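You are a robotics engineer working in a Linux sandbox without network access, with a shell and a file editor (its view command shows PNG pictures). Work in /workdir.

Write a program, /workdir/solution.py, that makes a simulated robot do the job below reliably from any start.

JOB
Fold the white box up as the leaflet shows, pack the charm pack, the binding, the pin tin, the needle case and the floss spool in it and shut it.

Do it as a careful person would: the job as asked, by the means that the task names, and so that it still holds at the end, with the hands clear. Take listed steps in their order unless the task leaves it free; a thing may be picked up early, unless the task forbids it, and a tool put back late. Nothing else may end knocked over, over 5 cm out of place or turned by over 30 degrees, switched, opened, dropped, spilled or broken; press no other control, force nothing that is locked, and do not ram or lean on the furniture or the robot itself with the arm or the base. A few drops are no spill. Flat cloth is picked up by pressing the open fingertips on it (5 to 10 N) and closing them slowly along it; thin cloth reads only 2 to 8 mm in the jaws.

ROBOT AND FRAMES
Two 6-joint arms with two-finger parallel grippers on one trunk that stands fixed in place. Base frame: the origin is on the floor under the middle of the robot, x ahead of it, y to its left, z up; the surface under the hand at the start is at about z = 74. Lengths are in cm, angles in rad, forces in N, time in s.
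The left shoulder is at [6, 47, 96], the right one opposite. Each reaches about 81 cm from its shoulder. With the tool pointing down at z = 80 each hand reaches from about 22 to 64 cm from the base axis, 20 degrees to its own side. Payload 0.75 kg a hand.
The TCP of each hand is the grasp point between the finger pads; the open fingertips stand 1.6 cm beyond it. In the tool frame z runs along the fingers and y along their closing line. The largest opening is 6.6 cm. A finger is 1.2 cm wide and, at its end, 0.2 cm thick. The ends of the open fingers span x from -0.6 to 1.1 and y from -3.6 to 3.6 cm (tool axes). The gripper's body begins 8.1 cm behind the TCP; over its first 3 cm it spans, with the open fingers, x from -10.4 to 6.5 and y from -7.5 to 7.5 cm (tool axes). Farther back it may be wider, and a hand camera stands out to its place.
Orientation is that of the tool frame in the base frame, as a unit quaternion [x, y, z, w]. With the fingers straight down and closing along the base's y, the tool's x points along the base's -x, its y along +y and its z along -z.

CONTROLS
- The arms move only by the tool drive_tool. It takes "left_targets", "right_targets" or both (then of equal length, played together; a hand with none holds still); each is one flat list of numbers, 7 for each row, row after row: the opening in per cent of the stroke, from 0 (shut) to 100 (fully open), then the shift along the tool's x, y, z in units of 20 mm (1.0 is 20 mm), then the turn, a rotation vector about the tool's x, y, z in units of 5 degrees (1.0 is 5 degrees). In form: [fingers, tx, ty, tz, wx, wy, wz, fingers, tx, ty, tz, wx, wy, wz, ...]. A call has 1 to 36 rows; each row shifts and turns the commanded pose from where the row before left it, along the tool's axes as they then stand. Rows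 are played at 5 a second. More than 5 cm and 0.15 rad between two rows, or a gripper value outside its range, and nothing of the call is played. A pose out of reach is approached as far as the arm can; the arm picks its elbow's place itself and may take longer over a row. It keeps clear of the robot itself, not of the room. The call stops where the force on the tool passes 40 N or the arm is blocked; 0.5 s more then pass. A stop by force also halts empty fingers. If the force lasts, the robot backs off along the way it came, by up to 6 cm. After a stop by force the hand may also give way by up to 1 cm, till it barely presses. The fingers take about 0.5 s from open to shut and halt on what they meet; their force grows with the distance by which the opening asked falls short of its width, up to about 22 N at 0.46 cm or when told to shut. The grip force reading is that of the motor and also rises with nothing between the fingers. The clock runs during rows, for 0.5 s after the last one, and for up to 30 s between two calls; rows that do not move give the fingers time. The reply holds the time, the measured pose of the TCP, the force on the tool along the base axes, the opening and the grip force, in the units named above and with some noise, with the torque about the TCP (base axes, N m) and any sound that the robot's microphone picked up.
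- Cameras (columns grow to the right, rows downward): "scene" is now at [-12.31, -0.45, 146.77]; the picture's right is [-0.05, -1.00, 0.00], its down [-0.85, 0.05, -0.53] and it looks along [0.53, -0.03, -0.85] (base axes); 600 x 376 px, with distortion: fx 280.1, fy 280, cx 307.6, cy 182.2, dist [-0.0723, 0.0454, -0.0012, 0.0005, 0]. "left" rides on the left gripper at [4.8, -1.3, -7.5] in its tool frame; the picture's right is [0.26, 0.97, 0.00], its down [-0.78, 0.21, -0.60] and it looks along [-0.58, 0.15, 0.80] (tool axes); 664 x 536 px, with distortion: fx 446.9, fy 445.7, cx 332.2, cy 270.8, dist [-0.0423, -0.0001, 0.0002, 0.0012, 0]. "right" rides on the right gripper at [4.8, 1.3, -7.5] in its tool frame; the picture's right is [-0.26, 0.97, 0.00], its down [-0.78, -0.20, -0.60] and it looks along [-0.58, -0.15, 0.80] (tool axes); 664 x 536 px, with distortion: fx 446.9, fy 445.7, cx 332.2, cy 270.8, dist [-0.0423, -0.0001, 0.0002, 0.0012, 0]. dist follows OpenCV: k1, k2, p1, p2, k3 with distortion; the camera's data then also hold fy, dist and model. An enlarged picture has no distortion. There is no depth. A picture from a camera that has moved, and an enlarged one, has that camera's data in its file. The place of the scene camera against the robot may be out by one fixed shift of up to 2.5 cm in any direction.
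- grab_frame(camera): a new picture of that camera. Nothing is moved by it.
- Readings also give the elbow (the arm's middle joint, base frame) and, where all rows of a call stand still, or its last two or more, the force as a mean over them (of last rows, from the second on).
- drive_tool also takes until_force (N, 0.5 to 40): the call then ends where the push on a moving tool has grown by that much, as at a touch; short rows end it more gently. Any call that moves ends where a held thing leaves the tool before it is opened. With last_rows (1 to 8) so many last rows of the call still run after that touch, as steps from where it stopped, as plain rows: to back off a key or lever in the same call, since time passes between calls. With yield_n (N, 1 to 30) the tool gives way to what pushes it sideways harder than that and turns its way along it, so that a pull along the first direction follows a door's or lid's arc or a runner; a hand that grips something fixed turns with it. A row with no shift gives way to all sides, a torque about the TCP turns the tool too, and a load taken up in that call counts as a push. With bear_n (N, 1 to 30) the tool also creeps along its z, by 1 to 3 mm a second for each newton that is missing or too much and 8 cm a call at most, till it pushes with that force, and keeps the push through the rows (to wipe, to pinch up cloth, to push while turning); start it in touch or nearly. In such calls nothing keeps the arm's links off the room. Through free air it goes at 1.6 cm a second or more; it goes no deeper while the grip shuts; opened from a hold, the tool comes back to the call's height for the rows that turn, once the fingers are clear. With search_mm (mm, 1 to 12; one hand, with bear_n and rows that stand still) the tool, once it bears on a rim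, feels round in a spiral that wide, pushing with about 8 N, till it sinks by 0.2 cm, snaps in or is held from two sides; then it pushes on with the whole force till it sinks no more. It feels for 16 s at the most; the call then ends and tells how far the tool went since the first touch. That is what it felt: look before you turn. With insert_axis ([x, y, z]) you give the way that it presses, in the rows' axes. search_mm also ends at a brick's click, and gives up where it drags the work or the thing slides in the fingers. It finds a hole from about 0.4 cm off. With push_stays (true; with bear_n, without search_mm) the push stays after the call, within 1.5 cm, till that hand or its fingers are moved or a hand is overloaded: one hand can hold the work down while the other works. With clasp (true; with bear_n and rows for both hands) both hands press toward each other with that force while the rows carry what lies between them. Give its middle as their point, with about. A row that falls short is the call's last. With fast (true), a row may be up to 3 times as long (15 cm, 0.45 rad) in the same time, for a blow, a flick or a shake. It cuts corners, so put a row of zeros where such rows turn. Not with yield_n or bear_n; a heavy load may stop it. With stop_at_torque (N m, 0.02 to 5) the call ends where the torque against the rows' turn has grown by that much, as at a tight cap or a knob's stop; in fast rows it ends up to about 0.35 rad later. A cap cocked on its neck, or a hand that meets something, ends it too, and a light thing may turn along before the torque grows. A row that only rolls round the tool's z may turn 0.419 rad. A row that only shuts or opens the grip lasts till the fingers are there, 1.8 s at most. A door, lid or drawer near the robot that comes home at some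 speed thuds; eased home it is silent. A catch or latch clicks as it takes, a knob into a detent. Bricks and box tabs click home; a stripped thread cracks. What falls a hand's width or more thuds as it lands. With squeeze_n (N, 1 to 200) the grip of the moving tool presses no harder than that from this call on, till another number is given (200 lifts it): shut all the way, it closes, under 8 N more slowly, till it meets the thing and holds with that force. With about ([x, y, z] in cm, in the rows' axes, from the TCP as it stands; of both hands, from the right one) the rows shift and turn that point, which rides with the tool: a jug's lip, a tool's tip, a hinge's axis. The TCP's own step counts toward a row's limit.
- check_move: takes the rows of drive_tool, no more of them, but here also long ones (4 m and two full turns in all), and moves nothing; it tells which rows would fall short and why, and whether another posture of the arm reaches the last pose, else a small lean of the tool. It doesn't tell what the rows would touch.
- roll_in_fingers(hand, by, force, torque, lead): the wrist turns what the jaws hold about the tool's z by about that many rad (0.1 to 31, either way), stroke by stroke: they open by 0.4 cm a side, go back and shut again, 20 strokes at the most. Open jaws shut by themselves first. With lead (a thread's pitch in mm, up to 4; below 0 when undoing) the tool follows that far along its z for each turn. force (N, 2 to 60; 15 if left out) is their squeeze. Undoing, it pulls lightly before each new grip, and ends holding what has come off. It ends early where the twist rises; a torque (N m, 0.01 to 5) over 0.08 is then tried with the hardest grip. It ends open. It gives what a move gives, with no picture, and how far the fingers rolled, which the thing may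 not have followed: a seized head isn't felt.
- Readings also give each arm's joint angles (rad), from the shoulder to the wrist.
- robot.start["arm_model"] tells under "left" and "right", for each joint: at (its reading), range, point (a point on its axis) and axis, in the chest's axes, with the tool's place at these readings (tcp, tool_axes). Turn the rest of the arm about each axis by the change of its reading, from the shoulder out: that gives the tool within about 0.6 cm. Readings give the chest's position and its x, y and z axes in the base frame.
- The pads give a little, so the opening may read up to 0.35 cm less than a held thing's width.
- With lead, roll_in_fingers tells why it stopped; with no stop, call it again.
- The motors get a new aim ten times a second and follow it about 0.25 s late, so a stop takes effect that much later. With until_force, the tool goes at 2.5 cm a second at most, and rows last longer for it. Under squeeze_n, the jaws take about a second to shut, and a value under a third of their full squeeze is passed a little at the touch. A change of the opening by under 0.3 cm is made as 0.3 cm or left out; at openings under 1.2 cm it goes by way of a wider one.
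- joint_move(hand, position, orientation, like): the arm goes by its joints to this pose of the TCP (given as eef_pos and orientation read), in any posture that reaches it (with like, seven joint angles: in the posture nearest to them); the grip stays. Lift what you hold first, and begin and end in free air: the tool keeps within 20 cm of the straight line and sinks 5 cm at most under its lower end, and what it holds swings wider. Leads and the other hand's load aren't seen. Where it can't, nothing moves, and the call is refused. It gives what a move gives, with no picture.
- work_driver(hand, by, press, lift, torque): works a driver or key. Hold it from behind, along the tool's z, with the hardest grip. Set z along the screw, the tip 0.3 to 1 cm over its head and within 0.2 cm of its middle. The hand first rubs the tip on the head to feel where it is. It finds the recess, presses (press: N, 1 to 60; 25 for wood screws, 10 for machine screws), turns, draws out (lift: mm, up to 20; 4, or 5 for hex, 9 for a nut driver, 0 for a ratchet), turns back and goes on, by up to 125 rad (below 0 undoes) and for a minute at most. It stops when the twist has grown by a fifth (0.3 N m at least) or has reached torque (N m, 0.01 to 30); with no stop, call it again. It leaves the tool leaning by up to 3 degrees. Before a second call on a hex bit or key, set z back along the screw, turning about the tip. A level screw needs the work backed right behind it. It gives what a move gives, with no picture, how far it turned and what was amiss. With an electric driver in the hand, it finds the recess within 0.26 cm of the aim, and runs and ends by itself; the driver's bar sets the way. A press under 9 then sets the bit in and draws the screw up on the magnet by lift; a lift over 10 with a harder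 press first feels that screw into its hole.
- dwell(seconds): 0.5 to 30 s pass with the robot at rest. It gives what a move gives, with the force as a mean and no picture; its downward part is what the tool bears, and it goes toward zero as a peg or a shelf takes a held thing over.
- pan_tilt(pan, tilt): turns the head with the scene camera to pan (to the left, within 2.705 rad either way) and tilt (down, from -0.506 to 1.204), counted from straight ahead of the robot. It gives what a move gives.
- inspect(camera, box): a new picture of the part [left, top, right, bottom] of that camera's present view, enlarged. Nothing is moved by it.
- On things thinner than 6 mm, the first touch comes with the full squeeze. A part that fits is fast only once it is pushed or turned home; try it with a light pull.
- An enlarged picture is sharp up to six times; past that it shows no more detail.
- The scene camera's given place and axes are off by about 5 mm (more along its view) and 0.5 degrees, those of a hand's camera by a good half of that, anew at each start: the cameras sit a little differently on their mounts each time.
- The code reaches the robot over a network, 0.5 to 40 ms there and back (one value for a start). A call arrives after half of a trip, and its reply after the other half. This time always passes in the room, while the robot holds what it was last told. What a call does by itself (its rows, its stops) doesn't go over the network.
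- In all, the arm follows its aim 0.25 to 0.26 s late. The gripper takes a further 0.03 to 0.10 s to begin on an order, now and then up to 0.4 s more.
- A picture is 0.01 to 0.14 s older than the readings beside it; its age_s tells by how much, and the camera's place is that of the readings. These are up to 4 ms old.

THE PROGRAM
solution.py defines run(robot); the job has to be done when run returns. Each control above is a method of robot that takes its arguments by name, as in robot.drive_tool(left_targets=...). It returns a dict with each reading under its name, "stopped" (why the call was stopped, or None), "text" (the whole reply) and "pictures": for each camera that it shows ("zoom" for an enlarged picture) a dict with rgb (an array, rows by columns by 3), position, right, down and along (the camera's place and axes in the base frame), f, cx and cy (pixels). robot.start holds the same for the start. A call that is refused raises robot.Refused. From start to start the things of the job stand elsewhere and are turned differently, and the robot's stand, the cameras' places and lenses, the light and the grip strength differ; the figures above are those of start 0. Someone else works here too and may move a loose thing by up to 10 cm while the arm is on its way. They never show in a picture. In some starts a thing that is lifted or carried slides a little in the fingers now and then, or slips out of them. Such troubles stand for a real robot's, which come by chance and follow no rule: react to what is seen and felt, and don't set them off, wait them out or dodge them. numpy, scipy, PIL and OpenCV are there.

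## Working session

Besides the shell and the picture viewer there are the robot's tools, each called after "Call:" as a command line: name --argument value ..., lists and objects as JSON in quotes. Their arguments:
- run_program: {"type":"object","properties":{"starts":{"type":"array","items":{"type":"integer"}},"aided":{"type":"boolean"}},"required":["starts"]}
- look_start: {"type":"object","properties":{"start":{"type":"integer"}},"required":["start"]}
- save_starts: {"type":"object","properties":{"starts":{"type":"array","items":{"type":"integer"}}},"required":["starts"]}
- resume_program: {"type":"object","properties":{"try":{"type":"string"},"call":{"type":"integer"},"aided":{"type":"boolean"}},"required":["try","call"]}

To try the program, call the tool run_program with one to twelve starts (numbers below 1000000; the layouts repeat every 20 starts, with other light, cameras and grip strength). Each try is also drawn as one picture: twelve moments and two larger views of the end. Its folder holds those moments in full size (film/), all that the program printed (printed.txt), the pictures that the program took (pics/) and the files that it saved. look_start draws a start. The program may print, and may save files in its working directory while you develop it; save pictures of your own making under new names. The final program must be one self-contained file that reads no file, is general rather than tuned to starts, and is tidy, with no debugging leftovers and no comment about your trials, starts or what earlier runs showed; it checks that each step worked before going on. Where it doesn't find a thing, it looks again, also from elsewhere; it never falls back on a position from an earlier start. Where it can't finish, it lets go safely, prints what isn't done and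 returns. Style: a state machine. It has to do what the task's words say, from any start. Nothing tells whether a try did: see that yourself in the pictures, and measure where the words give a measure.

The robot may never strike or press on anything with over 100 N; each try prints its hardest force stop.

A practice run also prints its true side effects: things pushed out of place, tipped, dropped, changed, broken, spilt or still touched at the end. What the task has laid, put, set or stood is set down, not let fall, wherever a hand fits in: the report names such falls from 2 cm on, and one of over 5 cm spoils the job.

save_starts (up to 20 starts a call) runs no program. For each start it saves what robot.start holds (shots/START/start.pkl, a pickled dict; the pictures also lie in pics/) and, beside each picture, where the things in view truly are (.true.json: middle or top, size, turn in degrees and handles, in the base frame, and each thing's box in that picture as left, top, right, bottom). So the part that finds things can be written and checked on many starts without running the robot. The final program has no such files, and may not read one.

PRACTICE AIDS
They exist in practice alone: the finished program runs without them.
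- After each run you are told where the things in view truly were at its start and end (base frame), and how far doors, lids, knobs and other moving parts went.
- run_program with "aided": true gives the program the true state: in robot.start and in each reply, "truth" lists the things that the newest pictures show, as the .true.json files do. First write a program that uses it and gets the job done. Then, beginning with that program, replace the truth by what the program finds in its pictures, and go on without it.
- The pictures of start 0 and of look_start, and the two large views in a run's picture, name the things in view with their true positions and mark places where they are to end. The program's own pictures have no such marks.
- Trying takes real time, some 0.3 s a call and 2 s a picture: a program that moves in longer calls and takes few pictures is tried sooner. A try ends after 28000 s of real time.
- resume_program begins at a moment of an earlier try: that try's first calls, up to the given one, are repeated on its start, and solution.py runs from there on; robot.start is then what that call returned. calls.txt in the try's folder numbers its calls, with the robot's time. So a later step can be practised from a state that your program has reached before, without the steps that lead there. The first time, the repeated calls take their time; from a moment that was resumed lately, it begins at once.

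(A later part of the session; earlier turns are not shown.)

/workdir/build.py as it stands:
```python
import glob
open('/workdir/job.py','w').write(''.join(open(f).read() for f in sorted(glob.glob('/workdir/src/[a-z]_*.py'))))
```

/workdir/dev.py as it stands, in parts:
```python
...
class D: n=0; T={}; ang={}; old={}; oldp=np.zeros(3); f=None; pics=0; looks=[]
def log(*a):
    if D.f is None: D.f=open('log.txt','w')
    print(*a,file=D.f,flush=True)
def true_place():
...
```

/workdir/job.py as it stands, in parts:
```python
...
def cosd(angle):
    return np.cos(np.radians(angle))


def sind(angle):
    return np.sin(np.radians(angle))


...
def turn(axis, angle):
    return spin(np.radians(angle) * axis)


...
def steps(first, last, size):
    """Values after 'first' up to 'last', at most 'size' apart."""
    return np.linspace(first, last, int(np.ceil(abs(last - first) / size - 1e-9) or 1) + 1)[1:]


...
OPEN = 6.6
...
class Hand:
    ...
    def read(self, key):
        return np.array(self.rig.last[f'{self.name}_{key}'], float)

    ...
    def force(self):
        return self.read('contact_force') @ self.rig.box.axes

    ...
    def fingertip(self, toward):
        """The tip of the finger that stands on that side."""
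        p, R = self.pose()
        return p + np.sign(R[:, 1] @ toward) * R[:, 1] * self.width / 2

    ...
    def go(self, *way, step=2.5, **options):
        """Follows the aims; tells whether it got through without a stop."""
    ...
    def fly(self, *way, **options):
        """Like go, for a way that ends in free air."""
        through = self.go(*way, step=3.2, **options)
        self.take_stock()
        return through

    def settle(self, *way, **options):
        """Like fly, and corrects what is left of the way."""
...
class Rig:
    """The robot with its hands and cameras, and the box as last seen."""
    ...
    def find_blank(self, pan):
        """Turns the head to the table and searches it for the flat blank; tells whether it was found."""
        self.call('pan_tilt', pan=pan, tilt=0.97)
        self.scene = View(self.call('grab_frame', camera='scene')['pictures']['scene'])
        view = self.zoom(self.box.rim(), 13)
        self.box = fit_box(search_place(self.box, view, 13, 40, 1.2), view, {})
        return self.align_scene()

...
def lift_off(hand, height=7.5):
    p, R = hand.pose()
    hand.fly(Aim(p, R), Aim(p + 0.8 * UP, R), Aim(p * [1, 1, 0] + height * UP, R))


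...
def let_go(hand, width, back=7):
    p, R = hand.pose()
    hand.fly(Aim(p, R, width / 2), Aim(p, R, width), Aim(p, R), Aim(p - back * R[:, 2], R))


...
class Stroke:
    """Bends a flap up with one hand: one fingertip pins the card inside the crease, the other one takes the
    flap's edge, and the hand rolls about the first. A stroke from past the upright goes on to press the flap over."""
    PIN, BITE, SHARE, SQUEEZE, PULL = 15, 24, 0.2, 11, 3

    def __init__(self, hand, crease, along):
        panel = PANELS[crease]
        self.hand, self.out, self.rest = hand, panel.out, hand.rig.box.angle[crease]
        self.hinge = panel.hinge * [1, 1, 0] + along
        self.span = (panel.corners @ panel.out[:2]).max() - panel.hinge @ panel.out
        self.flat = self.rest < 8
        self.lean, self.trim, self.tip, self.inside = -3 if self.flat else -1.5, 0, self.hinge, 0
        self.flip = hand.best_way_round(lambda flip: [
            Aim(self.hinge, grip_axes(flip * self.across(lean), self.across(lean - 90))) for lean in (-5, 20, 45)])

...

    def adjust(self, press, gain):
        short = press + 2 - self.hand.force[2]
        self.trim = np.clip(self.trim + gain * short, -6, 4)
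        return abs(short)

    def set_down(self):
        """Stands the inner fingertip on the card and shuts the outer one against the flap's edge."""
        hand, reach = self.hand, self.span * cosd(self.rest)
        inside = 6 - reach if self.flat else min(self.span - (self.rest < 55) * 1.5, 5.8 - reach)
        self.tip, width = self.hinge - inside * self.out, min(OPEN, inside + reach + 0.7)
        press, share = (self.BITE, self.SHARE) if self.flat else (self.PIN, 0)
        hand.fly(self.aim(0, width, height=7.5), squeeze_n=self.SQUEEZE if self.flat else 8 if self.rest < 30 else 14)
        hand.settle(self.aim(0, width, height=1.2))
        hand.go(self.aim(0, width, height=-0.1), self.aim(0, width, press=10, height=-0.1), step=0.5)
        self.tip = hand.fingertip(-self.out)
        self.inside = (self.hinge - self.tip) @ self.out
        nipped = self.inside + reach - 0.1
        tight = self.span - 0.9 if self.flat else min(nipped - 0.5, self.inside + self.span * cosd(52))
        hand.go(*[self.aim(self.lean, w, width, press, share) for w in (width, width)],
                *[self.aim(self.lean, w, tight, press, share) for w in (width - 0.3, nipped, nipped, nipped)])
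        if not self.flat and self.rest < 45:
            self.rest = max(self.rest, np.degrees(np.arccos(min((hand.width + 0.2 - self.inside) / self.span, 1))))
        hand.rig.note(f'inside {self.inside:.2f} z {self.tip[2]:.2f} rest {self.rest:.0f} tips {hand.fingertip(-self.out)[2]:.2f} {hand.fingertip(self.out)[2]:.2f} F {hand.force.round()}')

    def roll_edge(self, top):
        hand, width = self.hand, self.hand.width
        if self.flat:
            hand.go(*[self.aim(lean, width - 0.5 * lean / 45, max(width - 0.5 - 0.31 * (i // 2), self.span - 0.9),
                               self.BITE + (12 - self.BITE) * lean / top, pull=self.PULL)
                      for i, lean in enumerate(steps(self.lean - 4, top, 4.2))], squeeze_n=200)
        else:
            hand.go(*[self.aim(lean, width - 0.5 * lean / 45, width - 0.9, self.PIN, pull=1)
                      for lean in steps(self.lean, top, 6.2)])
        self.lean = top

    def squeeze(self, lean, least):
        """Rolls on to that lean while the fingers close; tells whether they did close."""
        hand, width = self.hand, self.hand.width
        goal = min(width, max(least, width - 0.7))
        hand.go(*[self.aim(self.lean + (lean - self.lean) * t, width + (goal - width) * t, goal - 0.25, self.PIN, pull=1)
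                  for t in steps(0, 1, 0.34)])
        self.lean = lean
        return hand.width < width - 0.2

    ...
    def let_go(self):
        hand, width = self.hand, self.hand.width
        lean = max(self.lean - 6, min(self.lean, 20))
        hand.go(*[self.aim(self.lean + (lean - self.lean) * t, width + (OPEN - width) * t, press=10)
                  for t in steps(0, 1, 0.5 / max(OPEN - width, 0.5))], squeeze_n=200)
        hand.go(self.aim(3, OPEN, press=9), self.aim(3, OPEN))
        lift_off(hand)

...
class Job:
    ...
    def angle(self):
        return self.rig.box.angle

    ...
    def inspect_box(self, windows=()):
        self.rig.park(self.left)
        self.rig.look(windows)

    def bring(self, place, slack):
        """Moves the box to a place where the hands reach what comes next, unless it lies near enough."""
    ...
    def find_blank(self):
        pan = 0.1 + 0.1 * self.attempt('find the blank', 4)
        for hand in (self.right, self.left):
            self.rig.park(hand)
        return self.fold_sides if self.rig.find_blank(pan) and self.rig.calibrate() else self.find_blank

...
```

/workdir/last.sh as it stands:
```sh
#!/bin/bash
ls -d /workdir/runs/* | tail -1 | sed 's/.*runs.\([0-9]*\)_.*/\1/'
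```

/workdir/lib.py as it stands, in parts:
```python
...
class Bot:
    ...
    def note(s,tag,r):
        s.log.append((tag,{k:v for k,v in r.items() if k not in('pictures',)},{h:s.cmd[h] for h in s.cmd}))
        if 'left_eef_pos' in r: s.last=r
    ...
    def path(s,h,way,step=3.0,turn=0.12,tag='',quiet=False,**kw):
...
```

```bash
cd /workdir; cat > solution.py <<'EOF'
import sys; sys.path.insert(0,'/workdir')
import dev, job as J, numpy as np
from job import *
def trial(job,name,along,d,N,S,pitch=0,pull=0,share=0.15,top=15):
    hand=job.left; s=Stroke(hand,name,along); s.tip=s.hinge-d*s.out; w=min(6.6,d+s.span+0.6)
    def aim(lean,*a,**k):
        x=s.aim(lean,*a,**k); return x._replace(R=x.R@turn(V,pitch))
    hand.fly(aim(0,w,height=3),squeeze_n=S); hand.settle(aim(0,w,height=1.2))
    hand.go(aim(0,w,height=-0.1),aim(0,w,press=10,height=-0.1),step=0.5); s.tip=hand.fingertip(-s.out)
    nip=(s.hinge-s.tip)@s.out+s.span-0.1
    hand.go(*[aim(-3,w,w,N,share)]*2,*[aim(-3,x,s.span-1,N,share) for x in (w-0.3,nip,nip,nip,nip)])
    out=f'   # {name} d{d} N{N} S{S} p{pitch} L{pull} sh{share}: '; first=None
    for lean in range(-3,44,3):
        if lean>-3: hand.go(aim(lean,hand.width,s.span-1,N,pull=pull))
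        a=hand.fingertip(-s.out); b=hand.fingertip(s.out); th=dev.D.ang[name]; o=0.3+4.8*sind(th)-b[2]-0.1
        if lean==-3: out+=f'in {(s.hinge-a)@s.out:.1f} F{hand.force[2]:.0f} '
        out+=f'({th:.0f} o{o:.2f} w{hand.width} g{hand.read("finger_force"):.0f})'
        if lean>0 and th<lean/2 or th>top-2: break
    dev.log(out); s.lean=lean
    hand.go(*[aim(l,hand.width,s.span-1,15) for l in steps(lean,0,5)]); hand.go(*[aim(0,w,w,8)]*3,squeeze_n=200); lift_off(hand,3)
    if np.abs((dev.true_place()-ref[0])/[1,1,4]).max()>0.25: job.inspect_box(); ref[0]=dev.true_place()
ref=[0]
def script(job):
    job.bring((40.5,21.5,-3),1.5); ref[0]=dev.true_place()
    for k in (dict(d=1.2,N=26,S=10),dict(d=1.2,N=26,S=13),dict(d=1.2,N=26,S=16),dict(d=1.2,N=26,S=200),dict(d=0.4,N=26,S=13),dict(d=1.2,N=26,S=10,pull=6),dict(d=1.2,N=26,S=13,share=0.4),dict(d=1.2,N=24,S=10,pitch=20),dict(d=1.2,N=24,S=13,pitch=-20)):
        trial(job,'right side',0*V,**k)
def run(robot): dev.run(robot,script=script)
EOF
```

```text
(no output)
```

Call:
resume_program --try "061_start8" --call 34 --aided true

```text
start 8: the program ran to its end; ended at 207 s after 132 calls; force stops 1, the hardest at 40 N; side effects: none; picture: runs/068_start8/film.png
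truly, at the start (base frame, cm): white box middle [45.5, 19.2, 74.1], turned -12.0 degrees; charm pack middle [51.7, -8.6, 75.7], turned -84.0 degrees; white box inside top [45.5, 19.4, 74.3], turned -12.0 degrees; binding middle [46.9, -16.3, 75.9], turned -88.0 degrees; pin tin middle [41.6, -8.5, 75.7], turned -88.0 degrees; needle case middle [32.7, -10.3, 75.6], turned -94.0 degrees; floss spool middle [37.4, -17.1, 76.0], turned -88.0 degrees; white box left front ear middle [31.6, 9.7, 74.1], turned to -0.0 degrees (shut 90.0, open 0.0); white box left side middle [34.2, 21.7, 74.1], turned to 0.0 degrees (shut 90.0, open 0.0); white box front wall middle [42.9, 7.4, 74.1], turned to -0.0 degrees (shut 90.0, open 0.0); white box wall top middle [42.3, 4.8, 74.1], turned to -0.0 degrees (shut 90.0, open 0.0); kit box parts board middle [42.8, -12.4, 74.4], turned -88.0 degrees; white box inner wall middle [41.8, 2.1, 74.1], turned to 0.0 degrees (shut 90.0, open 0.0); white box left back ear middle [36.8, 33.4, 74.1], turned to 0.0 degrees (shut 90.0, open 0.0); white box back wall middle [48.1, 31.0, 74.1], turned to -0.0 degrees (shut 90.0, open 0.0); white box right front ear middle [54.2, 4.8, 74.1], turned to -0.0 degrees (shut 90.0, open 0.0)
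truly, at the end (base frame, cm): white box middle [39.3, 21.0, 74.1], turned -11.0 degrees; charm pack middle [51.7, -8.6, 75.7], turned -84.0 degrees; white box inside top [39.4, 21.2, 74.3], turned -11.0 degrees; binding middle [46.9, -16.3, 75.9], turned -88.0 degrees; pin tin middle [41.6, -8.5, 75.7], turned -88.0 degrees; needle case middle [32.7, -10.3, 75.6], turned -94.0 degrees; floss spool middle [37.4, -17.1, 76.0], turned -88.0 degrees; white box back wall middle [41.6, 32.9, 74.2], turned to 0.0 degrees (shut 90.0, open 0.0); white box left back ear middle [30.2, 34.9, 74.2], turned to 0.3 degrees (shut 90.0, open 0.0); white box left side middle [28.0, 23.1, 74.2], turned to 0.3 degrees (shut 90.0, open 0.0); kit box parts board middle [42.8, -12.4, 74.4], turned -88.0 degrees; white box lid middle [43.7, 44.2, 74.2], turned to -0.0 degrees (shut 90.0, open 0.0); white box left lid wing middle [33.4, 46.5, 74.2], turned to 0.1 degrees (shut 90.0, open 0.0); white box right back ear middle [52.9, 30.7, 74.2], turned to 1.0 degrees (shut 90.0, open 0.0); white box right side middle [50.7, 18.9, 74.2], turned to 0.4 degrees (shut 90.0, open 0.0); white box right lid wing middle [54.2, 42.6, 74.2], turned to 0.2 degrees (shut 90.0, open 0.0)
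truly, parts that move: white box left front ear turns from 90 (shut) to 0 (open) degrees: -0 at the start, -0 to 0.1 on the way, 0.1 at the end; white box left side turns from 90 (shut) to 0 (open) degrees: 0 at the start, 0 to 0.3 on the way, 0.3 at the end; white box front wall turns from 90 (shut) to 0 (open) degrees: -0 at the start, -0 to 1.1 on the way, 0.3 at the end; white box wall top turns from 90 (shut) to 0 (open) degrees: -0 at the start, -0.1 to -0 on the way, -0.1 at the end; white box inner wall turns from 90 (shut) to 0 (open) degrees: 0 at the start, -0.1 to 0 on the way, -0.1 at the end; white box left back ear turns from 90 (shut) to 0 (open) degrees: 0 at the start, 0 to 0.3 on the way, 0.3 at the end; white box back wall turns from 90 (shut) to 0 (open) degrees: -0 at the start, -0 to 0.1 on the way, 0 at the end; white box right front ear turns from 90 (shut) to 0 (open) degrees: -0 at the start, -0 to 1 on the way, 0.8 at the end
resumed (np.float64(0.006000000000000005), -61, '061_start8', 34)
```

```bash
cd /workdir; grep -h "#\|STOP\|Error" runs/$(./last.sh)*/log.txt | sed 's/  */ /g' | cut -c1-250
```

```text
 # right side d1.2 N26 S10 p0 L0 sh0.15: in 0.6 F14 (0 o0.22 w5.54 g9)(3 o0.23 w5.54 g9)(7 o0.21 w5.54 g8)(10 o0.21 w5.51 g10)(12 o0.17 w5.45 g8)(0 o-0.70 w3.86 g0)
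 # right side d1.2 N26 S13 p0 L0 sh0.15: in 0.7 F16 (1 o0.31 w5.68 g12)(4 o0.33 w5.68 g11)(8 o0.29 w5.65 g11)(11 o0.29 w5.63 g13)(12 o0.17 w5.48 g13)(0 o-0.69 w3.74 g0)
 # right side d1.2 N26 S16 p0 L0 sh0.15: in 0.9 F22 (0 o0.32 w5.65 g16)(4 o0.31 w5.63 g16)(8 o0.28 w5.63 g15)(10 o0.28 w5.6 g15)(14 o0.28 w5.6 g14)
 # right side d1.2 N26 S200 p0 L0 sh0.15: in -0.4 F15 (3 o0.31 w4.29 g17)(5 o0.28 w4.18 g13)(7 o0.30 w4.18 g13)(10 o0.25 w4.15 g12)(12 o0.25 w4.15 g12)(0 o-0.74 w3.68 g0)
 # right side d0.4 N26 S13 p0 L0 sh0.15: in 0.3 F24 (1 o0.30 w5.1 g12)(4 o0.32 w5.08 g11)(7 o0.31 w5.08 g11)(10 o0.30 w5.05 g11)(14 o0.30 w5.02 g13)
 # right side d1.2 N26 S10 p0 L6 sh0.15: in 0.8 F20 (1 o0.31 w5.71 g9)(2 o0.29 w5.63 g10)(5 o0.30 w5.6 g9)(8 o0.30 w5.6 g8)(11 o0.29 w5.57 g10)(14 o0.27 w5.54 g9)
 # right side d1.2 N26 S13 p0 L0 sh0.4: in 0.9 F18 (1 o0.33 w5.92 g13)(5 o0.33 w5.89 g13)(8 o0.33 w5.89 g12)(12 o0.33 w5.86 g10)(15 o0.32 w5.83 g12)
 # right side d1.2 N24 S10 p20 L0 sh0.15: in 0.4 F20 (2 o0.42 w5.42 g8)(4 o0.29 w5.39 g9)(7 o0.28 w5.39 g8)(2 o-0.14 w3.97 g0)
[150] trial:20 l p=[10.4 -0.5 0.3] e=[-0.9 -0.4 0.1] F=[10 -7 0] w=5.77 g=0 STOP in row 2 (left hand): the force on the tool passed its limit at 40 N (the readings | box[ 39.8 20.5 -10.1] 
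 # right side d1.2 N24 S13 p-20 L0 sh0.15: in 0.7 F24 (-0 o-0.19 w5.28 g6)(0 o-0.32 w3.83 g2)(0 o-0.58 w3.68 g0)
```

```bash
cd /workdir; python3 - <<'EOF'
s=open('src/e_fold.py').read()
a=s.index("    def adjust(self, press, gain):"); b=s.index("    def squeeze(self, lean, least):")
new='''    def adjust(self, press, gain):
        short = press + 2 - self.hand.force[2]
        self.trim = np.clip(self.trim + gain * short, -8, 14 if self.flat else 5)
        return abs(short)

    def set_down(self):
        """Stands the inner fingertip on the card and shuts the outer one against the flap's edge."""
        hand, reach = self.hand, self.span * cosd(self.rest)
        inside = 1.1 if self.flat else min(self.span - (self.rest < 55) * 1.5, 5.8 - reach)
        self.tip, width = self.hinge - inside * self.out, min(OPEN, inside + reach + 0.7)
        press, share = (self.BITE, self.SHARE) if self.flat else (self.PIN, 0)
        hand.fly(self.aim(0, width, height=7.5), squeeze_n=8 if self.rest < 30 else 14)
        hand.settle(self.aim(0, width, height=1.2))
        hand.go(self.aim(0, width, height=-0.1), self.aim(0, width, press=10, height=-0.1), step=0.5)
        self.tip = hand.fingertip(-self.out)
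        self.inside = (self.hinge - self.tip) @ self.out
        nipped = self.inside + reach - 0.1
        tight = self.span - 0.9 if self.flat else min(nipped - 0.5, self.inside + self.span * cosd(52))
        hand.go(*[self.aim(self.lean, w, width, press, share) for w in (width, width)],
                *[self.aim(self.lean, w, tight, press, share) for w in (width - 0.3, nipped, nipped, nipped)])
        for _ in range(3):
            if self.adjust(press, 0.9) < 3:
                break
            hand.go(self.aim(self.lean, hand.width, tight, press, share))
        if not self.flat and self.rest < 45:
            self.rest = max(self.rest, np.degrees(np.arccos(min((hand.width + 0.2 - self.inside) / self.span, 1))))
        hand.rig.note(f'inside {self.inside:.2f} z {self.tip[2]:.2f} rest {self.rest:.0f} tips {hand.fingertip(-self.out)[2]:.2f} {hand.fingertip(self.out)[2]:.2f} F {hand.force.round()} trim {self.trim:.0f}')

    def roll_edge(self, top):
        hand, width = self.hand, self.hand.width
        if self.flat:
            hand.go(*[self.aim(self.lean, width, self.span - 0.9, self.BITE, self.SHARE, self.PULL)] * 2,
                    *[self.aim(lean, width - 0.3 * lean / 45, self.span - 0.9,
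                               np.interp(lean, [10, top], [self.BITE, 10]), pull=self.PULL)
                      for lean in steps(self.lean, top, 4)], squeeze_n=self.SQUEEZE)
        else:
            hand.go(*[self.aim(lean, width - 0.5 * lean / 45, width - 0.9, self.PIN, pull=1)
                      for lean in steps(self.lean, top, 6.2)])
        self.lean = top

'''
s=s[:a]+new+s[b:]
s=s.replace("PIN, BITE, SHARE, SQUEEZE, PULL = 15, 24, 0.2, 11, 3","PIN, BITE, SHARE, SQUEEZE, PULL = 15, 24, 0.3, 14, 2")
open('src/e_fold.py','w').write(s)
EOF
python3 build.py
cat > solution.py <<'EOF'
import sys; sys.path.insert(0,'/workdir')
import dev, job as J, numpy as np
from job import *
def script(job):
    if job.rig.scene is None: job.find_blank()
    job.bring((40.5,18,-3),1.5)
    for name,along in (('right side',0*V),('left side',0*V),('inner',0*U),('tuck',0*U),('left wing',23.5*V),('right wing',23.5*V)):
        s=Stroke(job.left,name,along); s.set_down(); w0=job.left.width; g0=float(job.left.read('finger_force')); s.roll_edge(42)
        dev.log(f'   # RESULT {name}: w {w0} g {g0} -> w {job.left.width} angle {dev.D.ang[name]:.1f} F {job.left.force.round()}')
        s.let_go()
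        job.inspect_box({name:(0,30)})
        dev.log(f'   # rest {dev.D.ang[name]:.1f}')
def run(robot): dev.run(robot,script=script)
EOF
```

```text
(no output)
```

Call:
resume_program --try "061_start8" --call 34 --aided true

```text
start 8: the program ran to its end; ended at 184 s after 80 calls; force stops 0; side effects: none; picture: runs/069_start8/film.png
truly, at the start (base frame, cm): white box middle [45.5, 19.2, 74.1], turned -12.0 degrees; charm pack middle [51.7, -8.6, 75.7], turned -84.0 degrees; white box inside top [45.5, 19.4, 74.3], turned -12.0 degrees; binding middle [46.9, -16.3, 75.9], turned -88.0 degrees; pin tin middle [41.6, -8.5, 75.7], turned -88.0 degrees; needle case middle [32.7, -10.3, 75.6], turned -94.0 degrees; floss spool middle [37.4, -17.1, 76.0], turned -88.0 degrees; white box left front ear middle [31.6, 9.7, 74.1], turned to -0.0 degrees (shut 90.0, open 0.0); white box left side middle [34.2, 21.7, 74.1], turned to 0.0 degrees (shut 90.0, open 0.0); white box front wall middle [42.9, 7.4, 74.1], turned to -0.0 degrees (shut 90.0, open 0.0); white box wall top middle [42.3, 4.8, 74.1], turned to -0.0 degrees (shut 90.0, open 0.0); kit box parts board middle [42.8, -12.4, 74.4], turned -88.0 degrees; white box inner wall middle [41.8, 2.1, 74.1], turned to 0.0 degrees (shut 90.0, open 0.0); white box left back ear middle [36.8, 33.4, 74.1], turned to 0.0 degrees (shut 90.0, open 0.0); white box back wall middle [48.1, 31.0, 74.1], turned to -0.0 degrees (shut 90.0, open 0.0); white box right front ear middle [54.2, 4.8, 74.1], turned to -0.0 degrees (shut 90.0, open 0.0)
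truly, at the end (base frame, cm): white box middle [43.2, 18.1, 74.2], turned -19.0 degrees; charm pack middle [51.7, -8.6, 75.7], turned -84.0 degrees; white box inside top [43.2, 18.2, 74.3], turned -19.0 degrees; binding middle [46.9, -16.3, 75.9], turned -88.0 degrees; pin tin middle [41.6, -8.5, 75.7], turned -88.0 degrees; needle case middle [32.7, -10.3, 75.6], turned -94.0 degrees; floss spool middle [37.4, -17.1, 76.0], turned -88.0 degrees; white box left back ear middle [36.1, 33.2, 74.2], turned to 0.3 degrees (shut 90.0, open 0.0); white box left side middle [32.2, 21.8, 74.2], turned to 0.9 degrees (shut 90.0, open 0.0); white box back wall middle [47.1, 29.5, 74.2], turned to -0.0 degrees (shut 90.0, open 0.0); white box left lid wing middle [41.0, 44.1, 74.8], turned to 21.7 degrees (shut 90.0, open 0.0); kit box parts board middle [42.8, -12.4, 74.4], turned -88.0 degrees; white box lid middle [50.8, 40.5, 74.1], turned to 0.0 degrees (shut 90.0, open 0.0); white box right back ear middle [58.0, 25.8, 74.2], turned to 0.1 degrees (shut 90.0, open 0.0); white box left front ear middle [28.3, 10.2, 74.2], turned to 0.3 degrees (shut 90.0, open 0.0); white box right side middle [54.1, 14.4, 74.2], turned to 2.2 degrees (shut 90.0, open 0.0)
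truly, parts that move: white box left front ear turns from 90 (shut) to 0 (open) degrees: -0 at the start, -0 to 0.3 on the way, 0.3 at the end; white box left side turns from 90 (shut) to 0 (open) degrees: 0 at the start, 0 to 0.9 on the way, 0.9 at the end; white box front wall turns from 90 (shut) to 0 (open) degrees: -0 at the start, -0.2 to 0.4 on the way, -0.1 at the end; white box wall top turns from 90 (shut) to 0 (open) degrees: -0 at the start, -0 to 1.3 on the way, 1.3 at the end; white box inner wall turns from 90 (shut) to 0 (open) degrees: 0 at the start, -0.5 to 0.2 on the way, -0.5 at the end; white box left back ear turns from 90 (shut) to 0 (open) degrees: 0 at the start, 0 to 0.4 on the way, 0.3 at the end; white box back wall turns from 90 (shut) to 0 (open) degrees: -0 at the start, -0.3 to 0.1 on the way, -0 at the end; white box right front ear turns from 90 (shut) to 0 (open) degrees: -0 at the start, -0 to 0.1 on the way, 0.1 at the end
resumed (np.float64(0.006000000000000005), -61, '061_start8', 34)
```

```bash
cd /workdir; grep -h "#\|STOP\|Error" runs/$(./last.sh)*/log.txt | sed 's/  */ /g' | cut -c1-150
```

```text
 # inside 0.97 z 0.20 rest 0 tips 0.13 -0.05 F [15. -6. 28.] trim 8
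 # RESULT right side: w 5.68 g 7.6 -> w 3.83 angle 1.9 F [ 1. 1. 14.]
 # rest 1.9
 # inside 1.12 z 0.24 rest 0 tips 0.22 -0.02 F [-1. 0. 25.] trim 8
 # RESULT left side: w 5.86 g 8.9 -> w 3.92 angle 0.6 F [-14. -0. 24.]
 # rest 0.8
 # inside 0.88 z 0.29 rest 0 tips 0.24 0.09 F [-4. 7. 28.] trim 10
 # RESULT inner: w 5.48 g 8.9 -> w 3.42 angle -0.5 F [ 3. -5. 20.]
 # rest -0.5
 # inside 1.08 z 0.09 rest 0 tips 0.08 -0.11 F [-6. -4. 27.] trim 1
 # RESULT tuck: w 5.39 g 9.7 -> w 3.13 angle 0.2 F [ 6. 5. 15.]
 # rest 0.2
 # inside 1.14 z 0.15 rest 0 tips 0.12 -0.12 F [-8. -0. 27.] trim -1
 # RESULT left wing: w 5.16 g 5.1 -> w 3.48 angle 21.8 F [-10. 0. 13.]
 # rest 21.7
 # inside 0.74 z 0.18 rest 0 tips 0.06 -0.15 F [-9. -2. 28.] trim 9
 # RESULT right wing: w 4.81 g 5.9 -> w 3.13 angle 0.4 F [ 0. -3. 8.]
 # rest 0.4
```

```bash
cd /workdir; python3 - <<'EOF'
s=open('src/e_fold.py').read()
s=s.replace("PIN, BITE, SHARE, SQUEEZE, PULL = 15, 24, 0.3, 14, 2","PIN, BITE, SHARE, SQUEEZE, PULL = 15, 24, 0.45, 16, 8")
a=s.index("            hand.go(*[self.aim(self.lean, width, self.span - 0.9, self.BITE, self.SHARE, self.PULL)] * 2,"); b=s.index("        else:\n            hand.go(*[self.aim(lean, width - 0.5")
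s=s[:a]+'''            hand.go(*[self.aim(self.lean, width, self.span - 0.9, self.BITE, self.SHARE, self.PULL * t) for t in (0.5, 1)])
            for lean in (0, 4, 8, 12, 16, 20, 26, 34, 42):
                hand.go(*[self.aim(x, hand.width, self.span - 0.9, np.interp(x, [10, top], [self.BITE, 10]), pull=self.PULL * (1 - x / 45))
                          for x in steps(self.lean, lean, 4)], squeeze_n=self.SQUEEZE)
                self.lean = lean
                hand.rig.probe(self)
                if hand.width < self.span - 0.6:
                    return
'''+s[b:]
open('src/e_fold.py','w').write(s)
s=open('solution.py').read()
s=s.replace("def script(job):","""def probe(rig,s):
    hand=s.hand; a=hand.fingertip(-s.out); b=hand.fingertip(s.out); th=dev.D.ang[s.name]+(dev.D.ang['top'] if s.name=='inner' else 0)
    s.text+=f'({th:.0f} o{0.2+s.span*sind(th)-b[2]:.2f} w{hand.width} g{hand.read("finger_force"):.0f} F{hand.force@s.out:.0f},{hand.force[2]:.0f})'
Rig.probe=probe
def script(job):""").replace("s.set_down();","s.name=name; s.text=''; s.set_down();").replace("""RESULT {name}: w {w0} g {g0} -> w {job.left.width} angle {dev.D.ang[name]:.1f} F {job.left.force.round()}""","{name}: w {w0} {s.text}")
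open('solution.py','w').write(s)
EOF
python3 build.py
```

```text
(no output)
```

Call:
resume_program --try "061_start8" --call 34 --aided true

```text
start 8: the program ran to its end; ended at 214 s after 127 calls; force stops 1, the hardest at 40 N; side effects: none; picture: runs/070_start8/film.png
truly, at the start (base frame, cm): white box middle [45.5, 19.2, 74.1], turned -12.0 degrees; charm pack middle [51.7, -8.6, 75.7], turned -84.0 degrees; white box inside top [45.5, 19.4, 74.3], turned -12.0 degrees; binding middle [46.9, -16.3, 75.9], turned -88.0 degrees; pin tin middle [41.6, -8.5, 75.7], turned -88.0 degrees; needle case middle [32.7, -10.3, 75.6], turned -94.0 degrees; floss spool middle [37.4, -17.1, 76.0], turned -88.0 degrees; white box left front ear middle [31.6, 9.7, 74.1], turned to -0.0 degrees (shut 90.0, open 0.0); white box left side middle [34.2, 21.7, 74.1], turned to 0.0 degrees (shut 90.0, open 0.0); white box front wall middle [42.9, 7.4, 74.1], turned to -0.0 degrees (shut 90.0, open 0.0); white box wall top middle [42.3, 4.8, 74.1], turned to -0.0 degrees (shut 90.0, open 0.0); kit box parts board middle [42.8, -12.4, 74.4], turned -88.0 degrees; white box inner wall middle [41.8, 2.1, 74.1], turned to 0.0 degrees (shut 90.0, open 0.0); white box left back ear middle [36.8, 33.4, 74.1], turned to 0.0 degrees (shut 90.0, open 0.0); white box back wall middle [48.1, 31.0, 74.1], turned to -0.0 degrees (shut 90.0, open 0.0); white box right front ear middle [54.2, 4.8, 74.1], turned to -0.0 degrees (shut 90.0, open 0.0)
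truly, at the end (base frame, cm): white box middle [43.4, 16.9, 74.2], turned -14.0 degrees; charm pack middle [51.8, -9.0, 75.7], turned -85.0 degrees; white box inside top [43.4, 17.1, 74.3], turned -14.0 degrees; binding middle [46.9, -16.6, 75.9], turned -89.0 degrees; pin tin middle [41.8, -8.8, 75.7], turned -89.0 degrees; needle case middle [32.8, -10.5, 75.6], turned -95.0 degrees; floss spool middle [37.5, -17.4, 76.0], turned -89.0 degrees; white box left back ear middle [35.1, 31.4, 74.4], turned to 0.1 degrees (shut 90.0, open 0.0); white box left lid wing middle [39.1, 42.7, 74.7], turned to 17.0 degrees (shut 90.0, open 0.0); white box back wall middle [46.3, 28.6, 74.2], turned to -0.0 degrees (shut 90.0, open 0.0); kit box parts board middle [42.9, -12.8, 74.4], turned -89.0 degrees; white box left side middle [32.2, 19.8, 74.4], turned to 6.8 degrees (shut 90.0, open 0.0); white box lid middle [49.2, 39.8, 74.1], turned to 0.0 degrees (shut 90.0, open 0.0); white box right back ear middle [57.5, 25.8, 74.4], turned to 0.2 degrees (shut 90.0, open 0.0); white box right lid wing middle [59.5, 37.6, 74.5], turned to 12.0 degrees (shut 90.0, open 0.0); white box inner wall middle [39.1, 0.0, 74.6], turned to 11.5 degrees (shut 90.0, open 0.0)
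truly, parts that move: white box left front ear turns from 90 (shut) to 0 (open) degrees: -0 at the start, -0 to -0 on the way, -0 at the end; white box left side turns from 90 (shut) to 0 (open) degrees: 0 at the start, 0 to 25.5 on the way, 6.8 at the end; white box front wall turns from 90 (shut) to 0 (open) degrees: -0 at the start, -0.7 to 0.6 on the way, -0.7 at the end; white box wall top turns from 90 (shut) to 0 (open) degrees: -0 at the start, -1.5 to 6.8 on the way, -1.5 at the end; white box inner wall turns from 90 (shut) to 0 (open) degrees: 0 at the start, -0.1 to 37 on the way, 11.5 at the end; white box left back ear turns from 90 (shut) to 0 (open) degrees: 0 at the start, 0 to 0.3 on the way, 0.1 at the end; white box back wall turns from 90 (shut) to 0 (open) degrees: -0 at the start, -0.2 to 0.2 on the way, -0 at the end; white box right front ear turns from 90 (shut) to 0 (open) degrees: -0 at the start, -0 to 0.3 on the way, 0.2 at the end
resumed (np.float64(0.006000000000000005), -61, '061_start8', 34)
```

```bash
cd /workdir; grep -h "#\|STOP\|Error" runs/$(./last.sh)*/log.txt | sed 's/  */ /g' | cut -c1-330
```

```text
 # inside 0.75 z 0.20 rest 0 tips 0.15 -0.09 F [-4. 1. 24.] trim 14
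 # right side: w 5.48 (2 o0.31 w5.05 g14 F23,26)(6 o0.30 w5.02 g16 F24,25)(9 o0.29 w4.99 g17 F23,24)(13 o0.30 w4.99 g16 F22,24)(17 o0.31 w4.96 g14 F20,23)(21 o0.27 w4.96 g14 F19,23)(6 o-0.99 w3.74 g0 F8,23)
 # rest 5.8
 # inside 0.97 z 0.20 rest 0 tips 0.21 -0.02 F [-14. 7. 28.] trim -8
[69] roll_edge:822 l p=[-11. 0.1 0.1] e=[-0. -0. 0.1] F=[ 3 -2 0] w=5.31 g=1 STOP in row 2 (left hand): the force on the tool passed its limit at 40 N (the readings | box[ 40.2 17.5 -14.5] 
 # left side: w 5.57 (2 o0.23 w4.35 g16 F9,16)(5 o0.25 w4.35 g16 F10,19)(8 o0.24 w4.35 g16 F11,18)(12 o0.24 w4.35 g16 F13,21)(16 o0.23 w4.35 g15 F12,22)(20 o0.22 w4.35 g16 F10,21)(26 o0.22 w4.35 g16 F7,19)(5 o-1.68 w3.83 g0 F3,12)
 # rest 6.1
 # inside 1.20 z 0.25 rest 0 tips 0.25 0.01 F [ 5. -4. 24.] trim 1
 # inner: w 5.8 (0 o0.23 w4.87 g16 F13,20)(4 o0.23 w4.84 g15 F14,20)(7 o0.22 w4.84 g15 F13,21)(11 o0.18 w4.84 g15 F13,20)(15 o0.15 w4.81 g14 F11,21)(19 o0.08 w4.81 g14 F9,20)(25 o0.03 w4.32 g16 F6,18)(33 o-0.00 w4.32 g16 F3,17)(41 o-0.03 w4.32 g16 F-6,22)
 # rest 9.8
 # inside 0.99 z 0.15 rest 0 tips 0.06 -0.16 F [-6. -4. 28.] trim 7
 # tuck: w 5.34 (2 o0.39 w4.64 g14 F12,24)(6 o0.41 w4.61 g14 F14,23)(9 o0.37 w4.61 g14 F13,23)(13 o0.35 w4.58 g16 F12,25)(17 o0.35 w4.55 g15 F9,26)(21 o0.32 w4.52 g14 F8,24)(26 o0.29 w4.23 g16 F7,31)(8 o-0.78 w2.84 g0 F3,25)
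 # rest 8.3
 # inside 1.04 z 0.14 rest 0 tips 0.12 -0.11 F [-8. 1. 26.] trim -0
 # left wing: w 5.05 (3 o0.37 w4.93 g16 F16,24)(8 o0.36 w4.93 g15 F16,26)(13 o0.39 w4.9 g14 F17,28)(18 o0.39 w4.87 g14 F17,28)(23 o0.39 w4.81 g16 F17,26)(28 o0.43 w4.78 g14 F17,29)(35 o0.41 w4.67 g14 F17,27)(17 o-0.48 w2.99 g0 F10,14)
 # rest 17.0
 # inside 1.14 z 0.12 rest 0 tips 0.08 -0.15 F [-6. -2. 28.] trim 6
 # right wing: w 5.28 (3 o0.45 w5.1 g16 F22,23)(8 o0.46 w5.08 g16 F21,22)(12 o0.46 w5.05 g15 F21,24)(18 o0.43 w5.02 g14 F20,22)(23 o0.45 w4.99 g16 F16,21)(28 o0.49 w4.93 g15 F16,22)(12 o-0.33 w3.07 g0 F6,19)
 # rest 12.0
```

```bash
cd /workdir; python3 - <<'EOF'
s=open('src/e_fold.py').read()
s=s.replace("PIN, BITE, SHARE, SQUEEZE, PULL = 15, 24, 0.45, 16, 8","PIN, BITE, SHARE, SQUEEZE, PULL = 15, 21, 0.4, 16, 8")
s=s.replace("self.flat = self.rest < 8","self.flat = self.rest < 12")
a=s.index("            hand.go(*[self.aim(self.lean, width, self.span - 0.9, self.BITE, self.SHARE, self.PULL * t)"); b=s.index("        else:\n            hand.go(*[self.aim(lean, width - 0.5")
s=s[:a]+'''            hand.go(*[self.aim(self.lean, width, self.span - 0.9, self.BITE, self.SHARE, self.PULL * t) for t in (0.5, 1)],
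                    *[self.aim(lean, width - 0.2, self.span - 0.9, self.BITE, pull=self.PULL * min(1, 1.6 - lean / 40))
                      for lean in steps(self.lean, top, 3)], squeeze_n=self.SQUEEZE)
'''+s[b:]
open('src/e_fold.py','w').write(s)
EOF
python3 build.py
cat > solution.py <<'EOF'
import sys; sys.path.insert(0,'/workdir')
import dev, job as J, numpy as np
from job import *
def script(job):
    if job.rig.scene is None: job.find_blank()
    job.bring((40.5,20.5,-3),1.5)
    for name,along in (('right side',0*V),('left side',0*V),('inner',0*U),('tuck',0*U),('left wing',23.5*V),('right wing',23.5*V)):
        for k in range(2):
            job.angle[name]=dev.D.ang[name]
            s=Stroke(job.left,name,along); s.set_down(); w0=job.left.width; g0=float(job.left.read('finger_force')); s.roll_edge(42)
            t=f'   # RESULT {name}: w {w0} g {g0} -> w {job.left.width} angle {dev.D.ang[name]:.1f} F {job.left.force.round()}'
            s.let_go()
            job.inspect_box({name:(0,40)})
            dev.log(t,f'rest {dev.D.ang[name]:.1f}')
            if name=='inner' or dev.D.ang[name]>14: break
def run(robot): dev.run(robot,script=script)
EOF
```

```text
(no output)
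```

Call:
resume_program --try "061_start1" --call 34 --aided true

```text
start 1: the program ran to its end; ended at 252 s after 123 calls; force stops 3, the hardest at 41 N; side effects: none; picture: runs/071_start1/film.png
truly, at the start (base frame, cm): white box middle [42.2, 22.7, 74.1], turned -7.0 degrees; charm pack middle [52.3, -8.2, 75.7], turned -91.0 degrees; white box inside top [42.3, 22.9, 74.3], turned -7.0 degrees; binding middle [46.7, -15.3, 75.9], turned -95.0 degrees; pin tin middle [42.4, -6.9, 75.7], turned -95.0 degrees; needle case middle [33.3, -7.7, 75.6], turned -101.0 degrees; floss spool middle [37.2, -15.0, 76.0], turned -95.0 degrees; kit box parts board middle [43.0, -11.0, 74.4], turned -95.0 degrees; white box left front ear middle [29.3, 11.9, 74.1], turned to -0.0 degrees (shut 90.0, open 0.0); white box left side middle [30.8, 24.1, 74.1], turned to 0.0 degrees (shut 90.0, open 0.0); white box front wall middle [40.8, 10.7, 74.1], turned to -0.0 degrees (shut 90.0, open 0.0); white box wall top middle [40.5, 8.0, 74.1], turned to -0.0 degrees (shut 90.0, open 0.0); white box inner wall middle [40.2, 5.3, 74.1], turned to 0.0 degrees (shut 90.0, open 0.0); white box left back ear middle [32.2, 36.0, 74.1], turned to 0.0 degrees (shut 90.0, open 0.0); white box right front ear middle [52.3, 9.2, 74.1], turned to -0.0 degrees (shut 90.0, open 0.0); white box right side middle [53.7, 21.3, 74.1], turned to 0.0 degrees (shut 90.0, open 0.0)
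truly, at the end (base frame, cm): white box middle [45.9, 16.8, 74.2], turned -1.0 degrees; charm pack middle [52.4, -8.5, 75.7], turned -90.0 degrees; white box inside top [45.9, 17.0, 74.3], turned -1.0 degrees; binding middle [46.7, -15.3, 75.9], turned -95.0 degrees; pin tin middle [43.0, -8.1, 75.7], turned -111.0 degrees; needle case middle [33.3, -7.7, 75.6], turned -101.0 degrees; floss spool middle [37.2, -15.0, 76.0], turned -95.0 degrees; white box left back ear middle [34.9, 29.1, 75.3], turned to 0.2 degrees (shut 90.0, open 0.0); white box left lid wing middle [36.0, 41.0, 74.6], turned to 15.3 degrees (shut 90.0, open 0.0); white box back wall middle [46.2, 28.9, 74.2], turned to -0.0 degrees (shut 90.0, open 0.0); white box left side middle [34.6, 17.1, 75.3], turned to 27.1 degrees (shut 90.0, open 0.0); white box lid middle [46.5, 40.4, 74.1], turned to 0.0 degrees (shut 90.0, open 0.0); kit box parts board middle [43.0, -11.0, 74.4], turned -95.0 degrees; white box right back ear middle [57.6, 28.5, 75.0], turned to 0.3 degrees (shut 90.0, open 0.0); white box right lid wing middle [56.8, 40.5, 75.1], turned to 29.8 degrees (shut 90.0, open 0.0); white box lid flap middle [46.7, 51.5, 74.6], turned to 12.4 degrees (shut 90.0, open 0.0)
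truly, parts that move: white box left front ear turns from 90 (shut) to 0 (open) degrees: -0 at the start, -0 to 0.3 on the way, 0.3 at the end; white box left side turns from 90 (shut) to 0 (open) degrees: 0 at the start, 0 to 62.8 on the way, 27.1 at the end; white box front wall turns from 90 (shut) to 0 (open) degrees: -0 at the start, -0.3 to 0.6 on the way, -0.1 at the end; white box wall top turns from 90 (shut) to 0 (open) degrees: -0 at the start, -0.1 to 10.4 on the way, 0.1 at the end; white box inner wall turns from 90 (shut) to 0 (open) degrees: 0 at the start, 0 to 32.5 on the way, 10 at the end; white box left back ear turns from 90 (shut) to 0 (open) degrees: 0 at the start, 0 to 0.3 on the way, 0.2 at the end; white box right front ear turns from 90 (shut) to 0 (open) degrees: -0 at the start, -0 to 0.2 on the way, 0 at the end; white box right side turns from 90 (shut) to 0 (open) degrees: 0 at the start, 0 to 49.4 on the way, 19.8 at the end
resumed (np.float64(0.003333333333333355), -61, '061_start1', 34)
```

```bash
cd /workdir; grep -h "#\|STOP\|Error" runs/$(./last.sh)*/log.txt | sed 's/  */ /g' | cut -c1-130
```

```text
 # inside 1.18 z 0.19 rest 0 tips 0.19 -0.05 F [ 8. -3. 23.] trim 8
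 # RESULT right side: w 5.96 g 7.1 -> w 3.56 angle 6.1 F [-10. 6. 36.] rest 6.1
 # inside 1.00 z 0.17 rest 6 tips 0.19 -0.04 F [ 6. -2. 23.] trim 4
 # RESULT right side: w 5.66 g 7.3 -> w 4.44 angle 49.4 F [ 1. 4. 32.] rest 19.9
 # inside 1.18 z 0.22 rest 0 tips 0.23 -0.05 F [-7. 5. 25.] trim -2
 # RESULT left side: w 6.14 g 6.2 -> w 4.44 angle 38.6 F [-7. 1. 27.] rest 13.0
 # inside 1.01 z 0.21 rest 13 tips 0.20 0.14 F [-8. 7. 16.] trim -5
 # RESULT left side: w 5.57 g 6.5 -> w 4.99 angle 62.8 F [-13. 3. 24.] rest 27.8
 # inside 1.22 z 0.14 rest -0 tips 0.12 -0.12 F [-0. 0. 23.] trim 7
 # RESULT inner: w 5.68 g 7.4 -> w 4.92 angle 32.5 F [-0. -6. 36.] rest 10.0
 # inside 0.97 z 0.26 rest 0 tips 0.25 0.05 F [-1. -3. 23.] trim 11
[107] roll_edge:822 l p=[ 0.1 31.4 1. ] e=[-0. -2. -0.9] F=[-2 -1 5] w=5.63 g=0 STOP in row 12 (left hand): the force on the tool 
[108] let_go:885 l p=[ 0.3 31.4 2.1] e=[ 0.1 -2.9 -0.1] F=[-1 -1 4] w=6.51 g=0 STOP in row 5 (left hand): the force on the tool pa
 # RESULT tuck: w 5.2 g 7.0 -> w 5.63 angle 4.5 F [-2. -1. 5.] rest 4.5
 # inside 1.04 z 0.23 rest 4 tips 0.25 0.03 F [-4. -1. 24.] trim 4
[118] roll_edge:822 l p=[ 0.1 30.5 1.3] e=[ 0.1 -3. -0.6] F=[3 0 0] w=4.09 g=0 STOP in row 16 (left hand): the force on the tool p
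 # RESULT tuck: w 5.24 g 6.9 -> w 4.09 angle 12.4 F [ 3. -0. 0.] rest 12.4
 # inside 1.14 z 0.25 rest 0 tips 0.27 0.04 F [-5. -2. 22.] trim -7
 # RESULT left wing: w 5.22 g 6.9 -> w 3.73 angle 41.5 F [-9. -1. 19.] rest 15.3
 # inside 1.27 z 0.23 rest 1 tips 0.21 -0.01 F [-3. 2. 24.] trim 6
 # RESULT right wing: w 5.31 g 7.0 -> w 2.88 angle 13.7 F [ 8. 5. 19.] rest 13.6
 # inside 1.89 z 0.22 rest 14 tips 0.24 0.15 F [-4. 1. 18.] trim 3
 # RESULT right wing: w 5.84 g 7.6 -> w 4.99 angle 65.1 F [4. 1. 9.] rest 29.8
```

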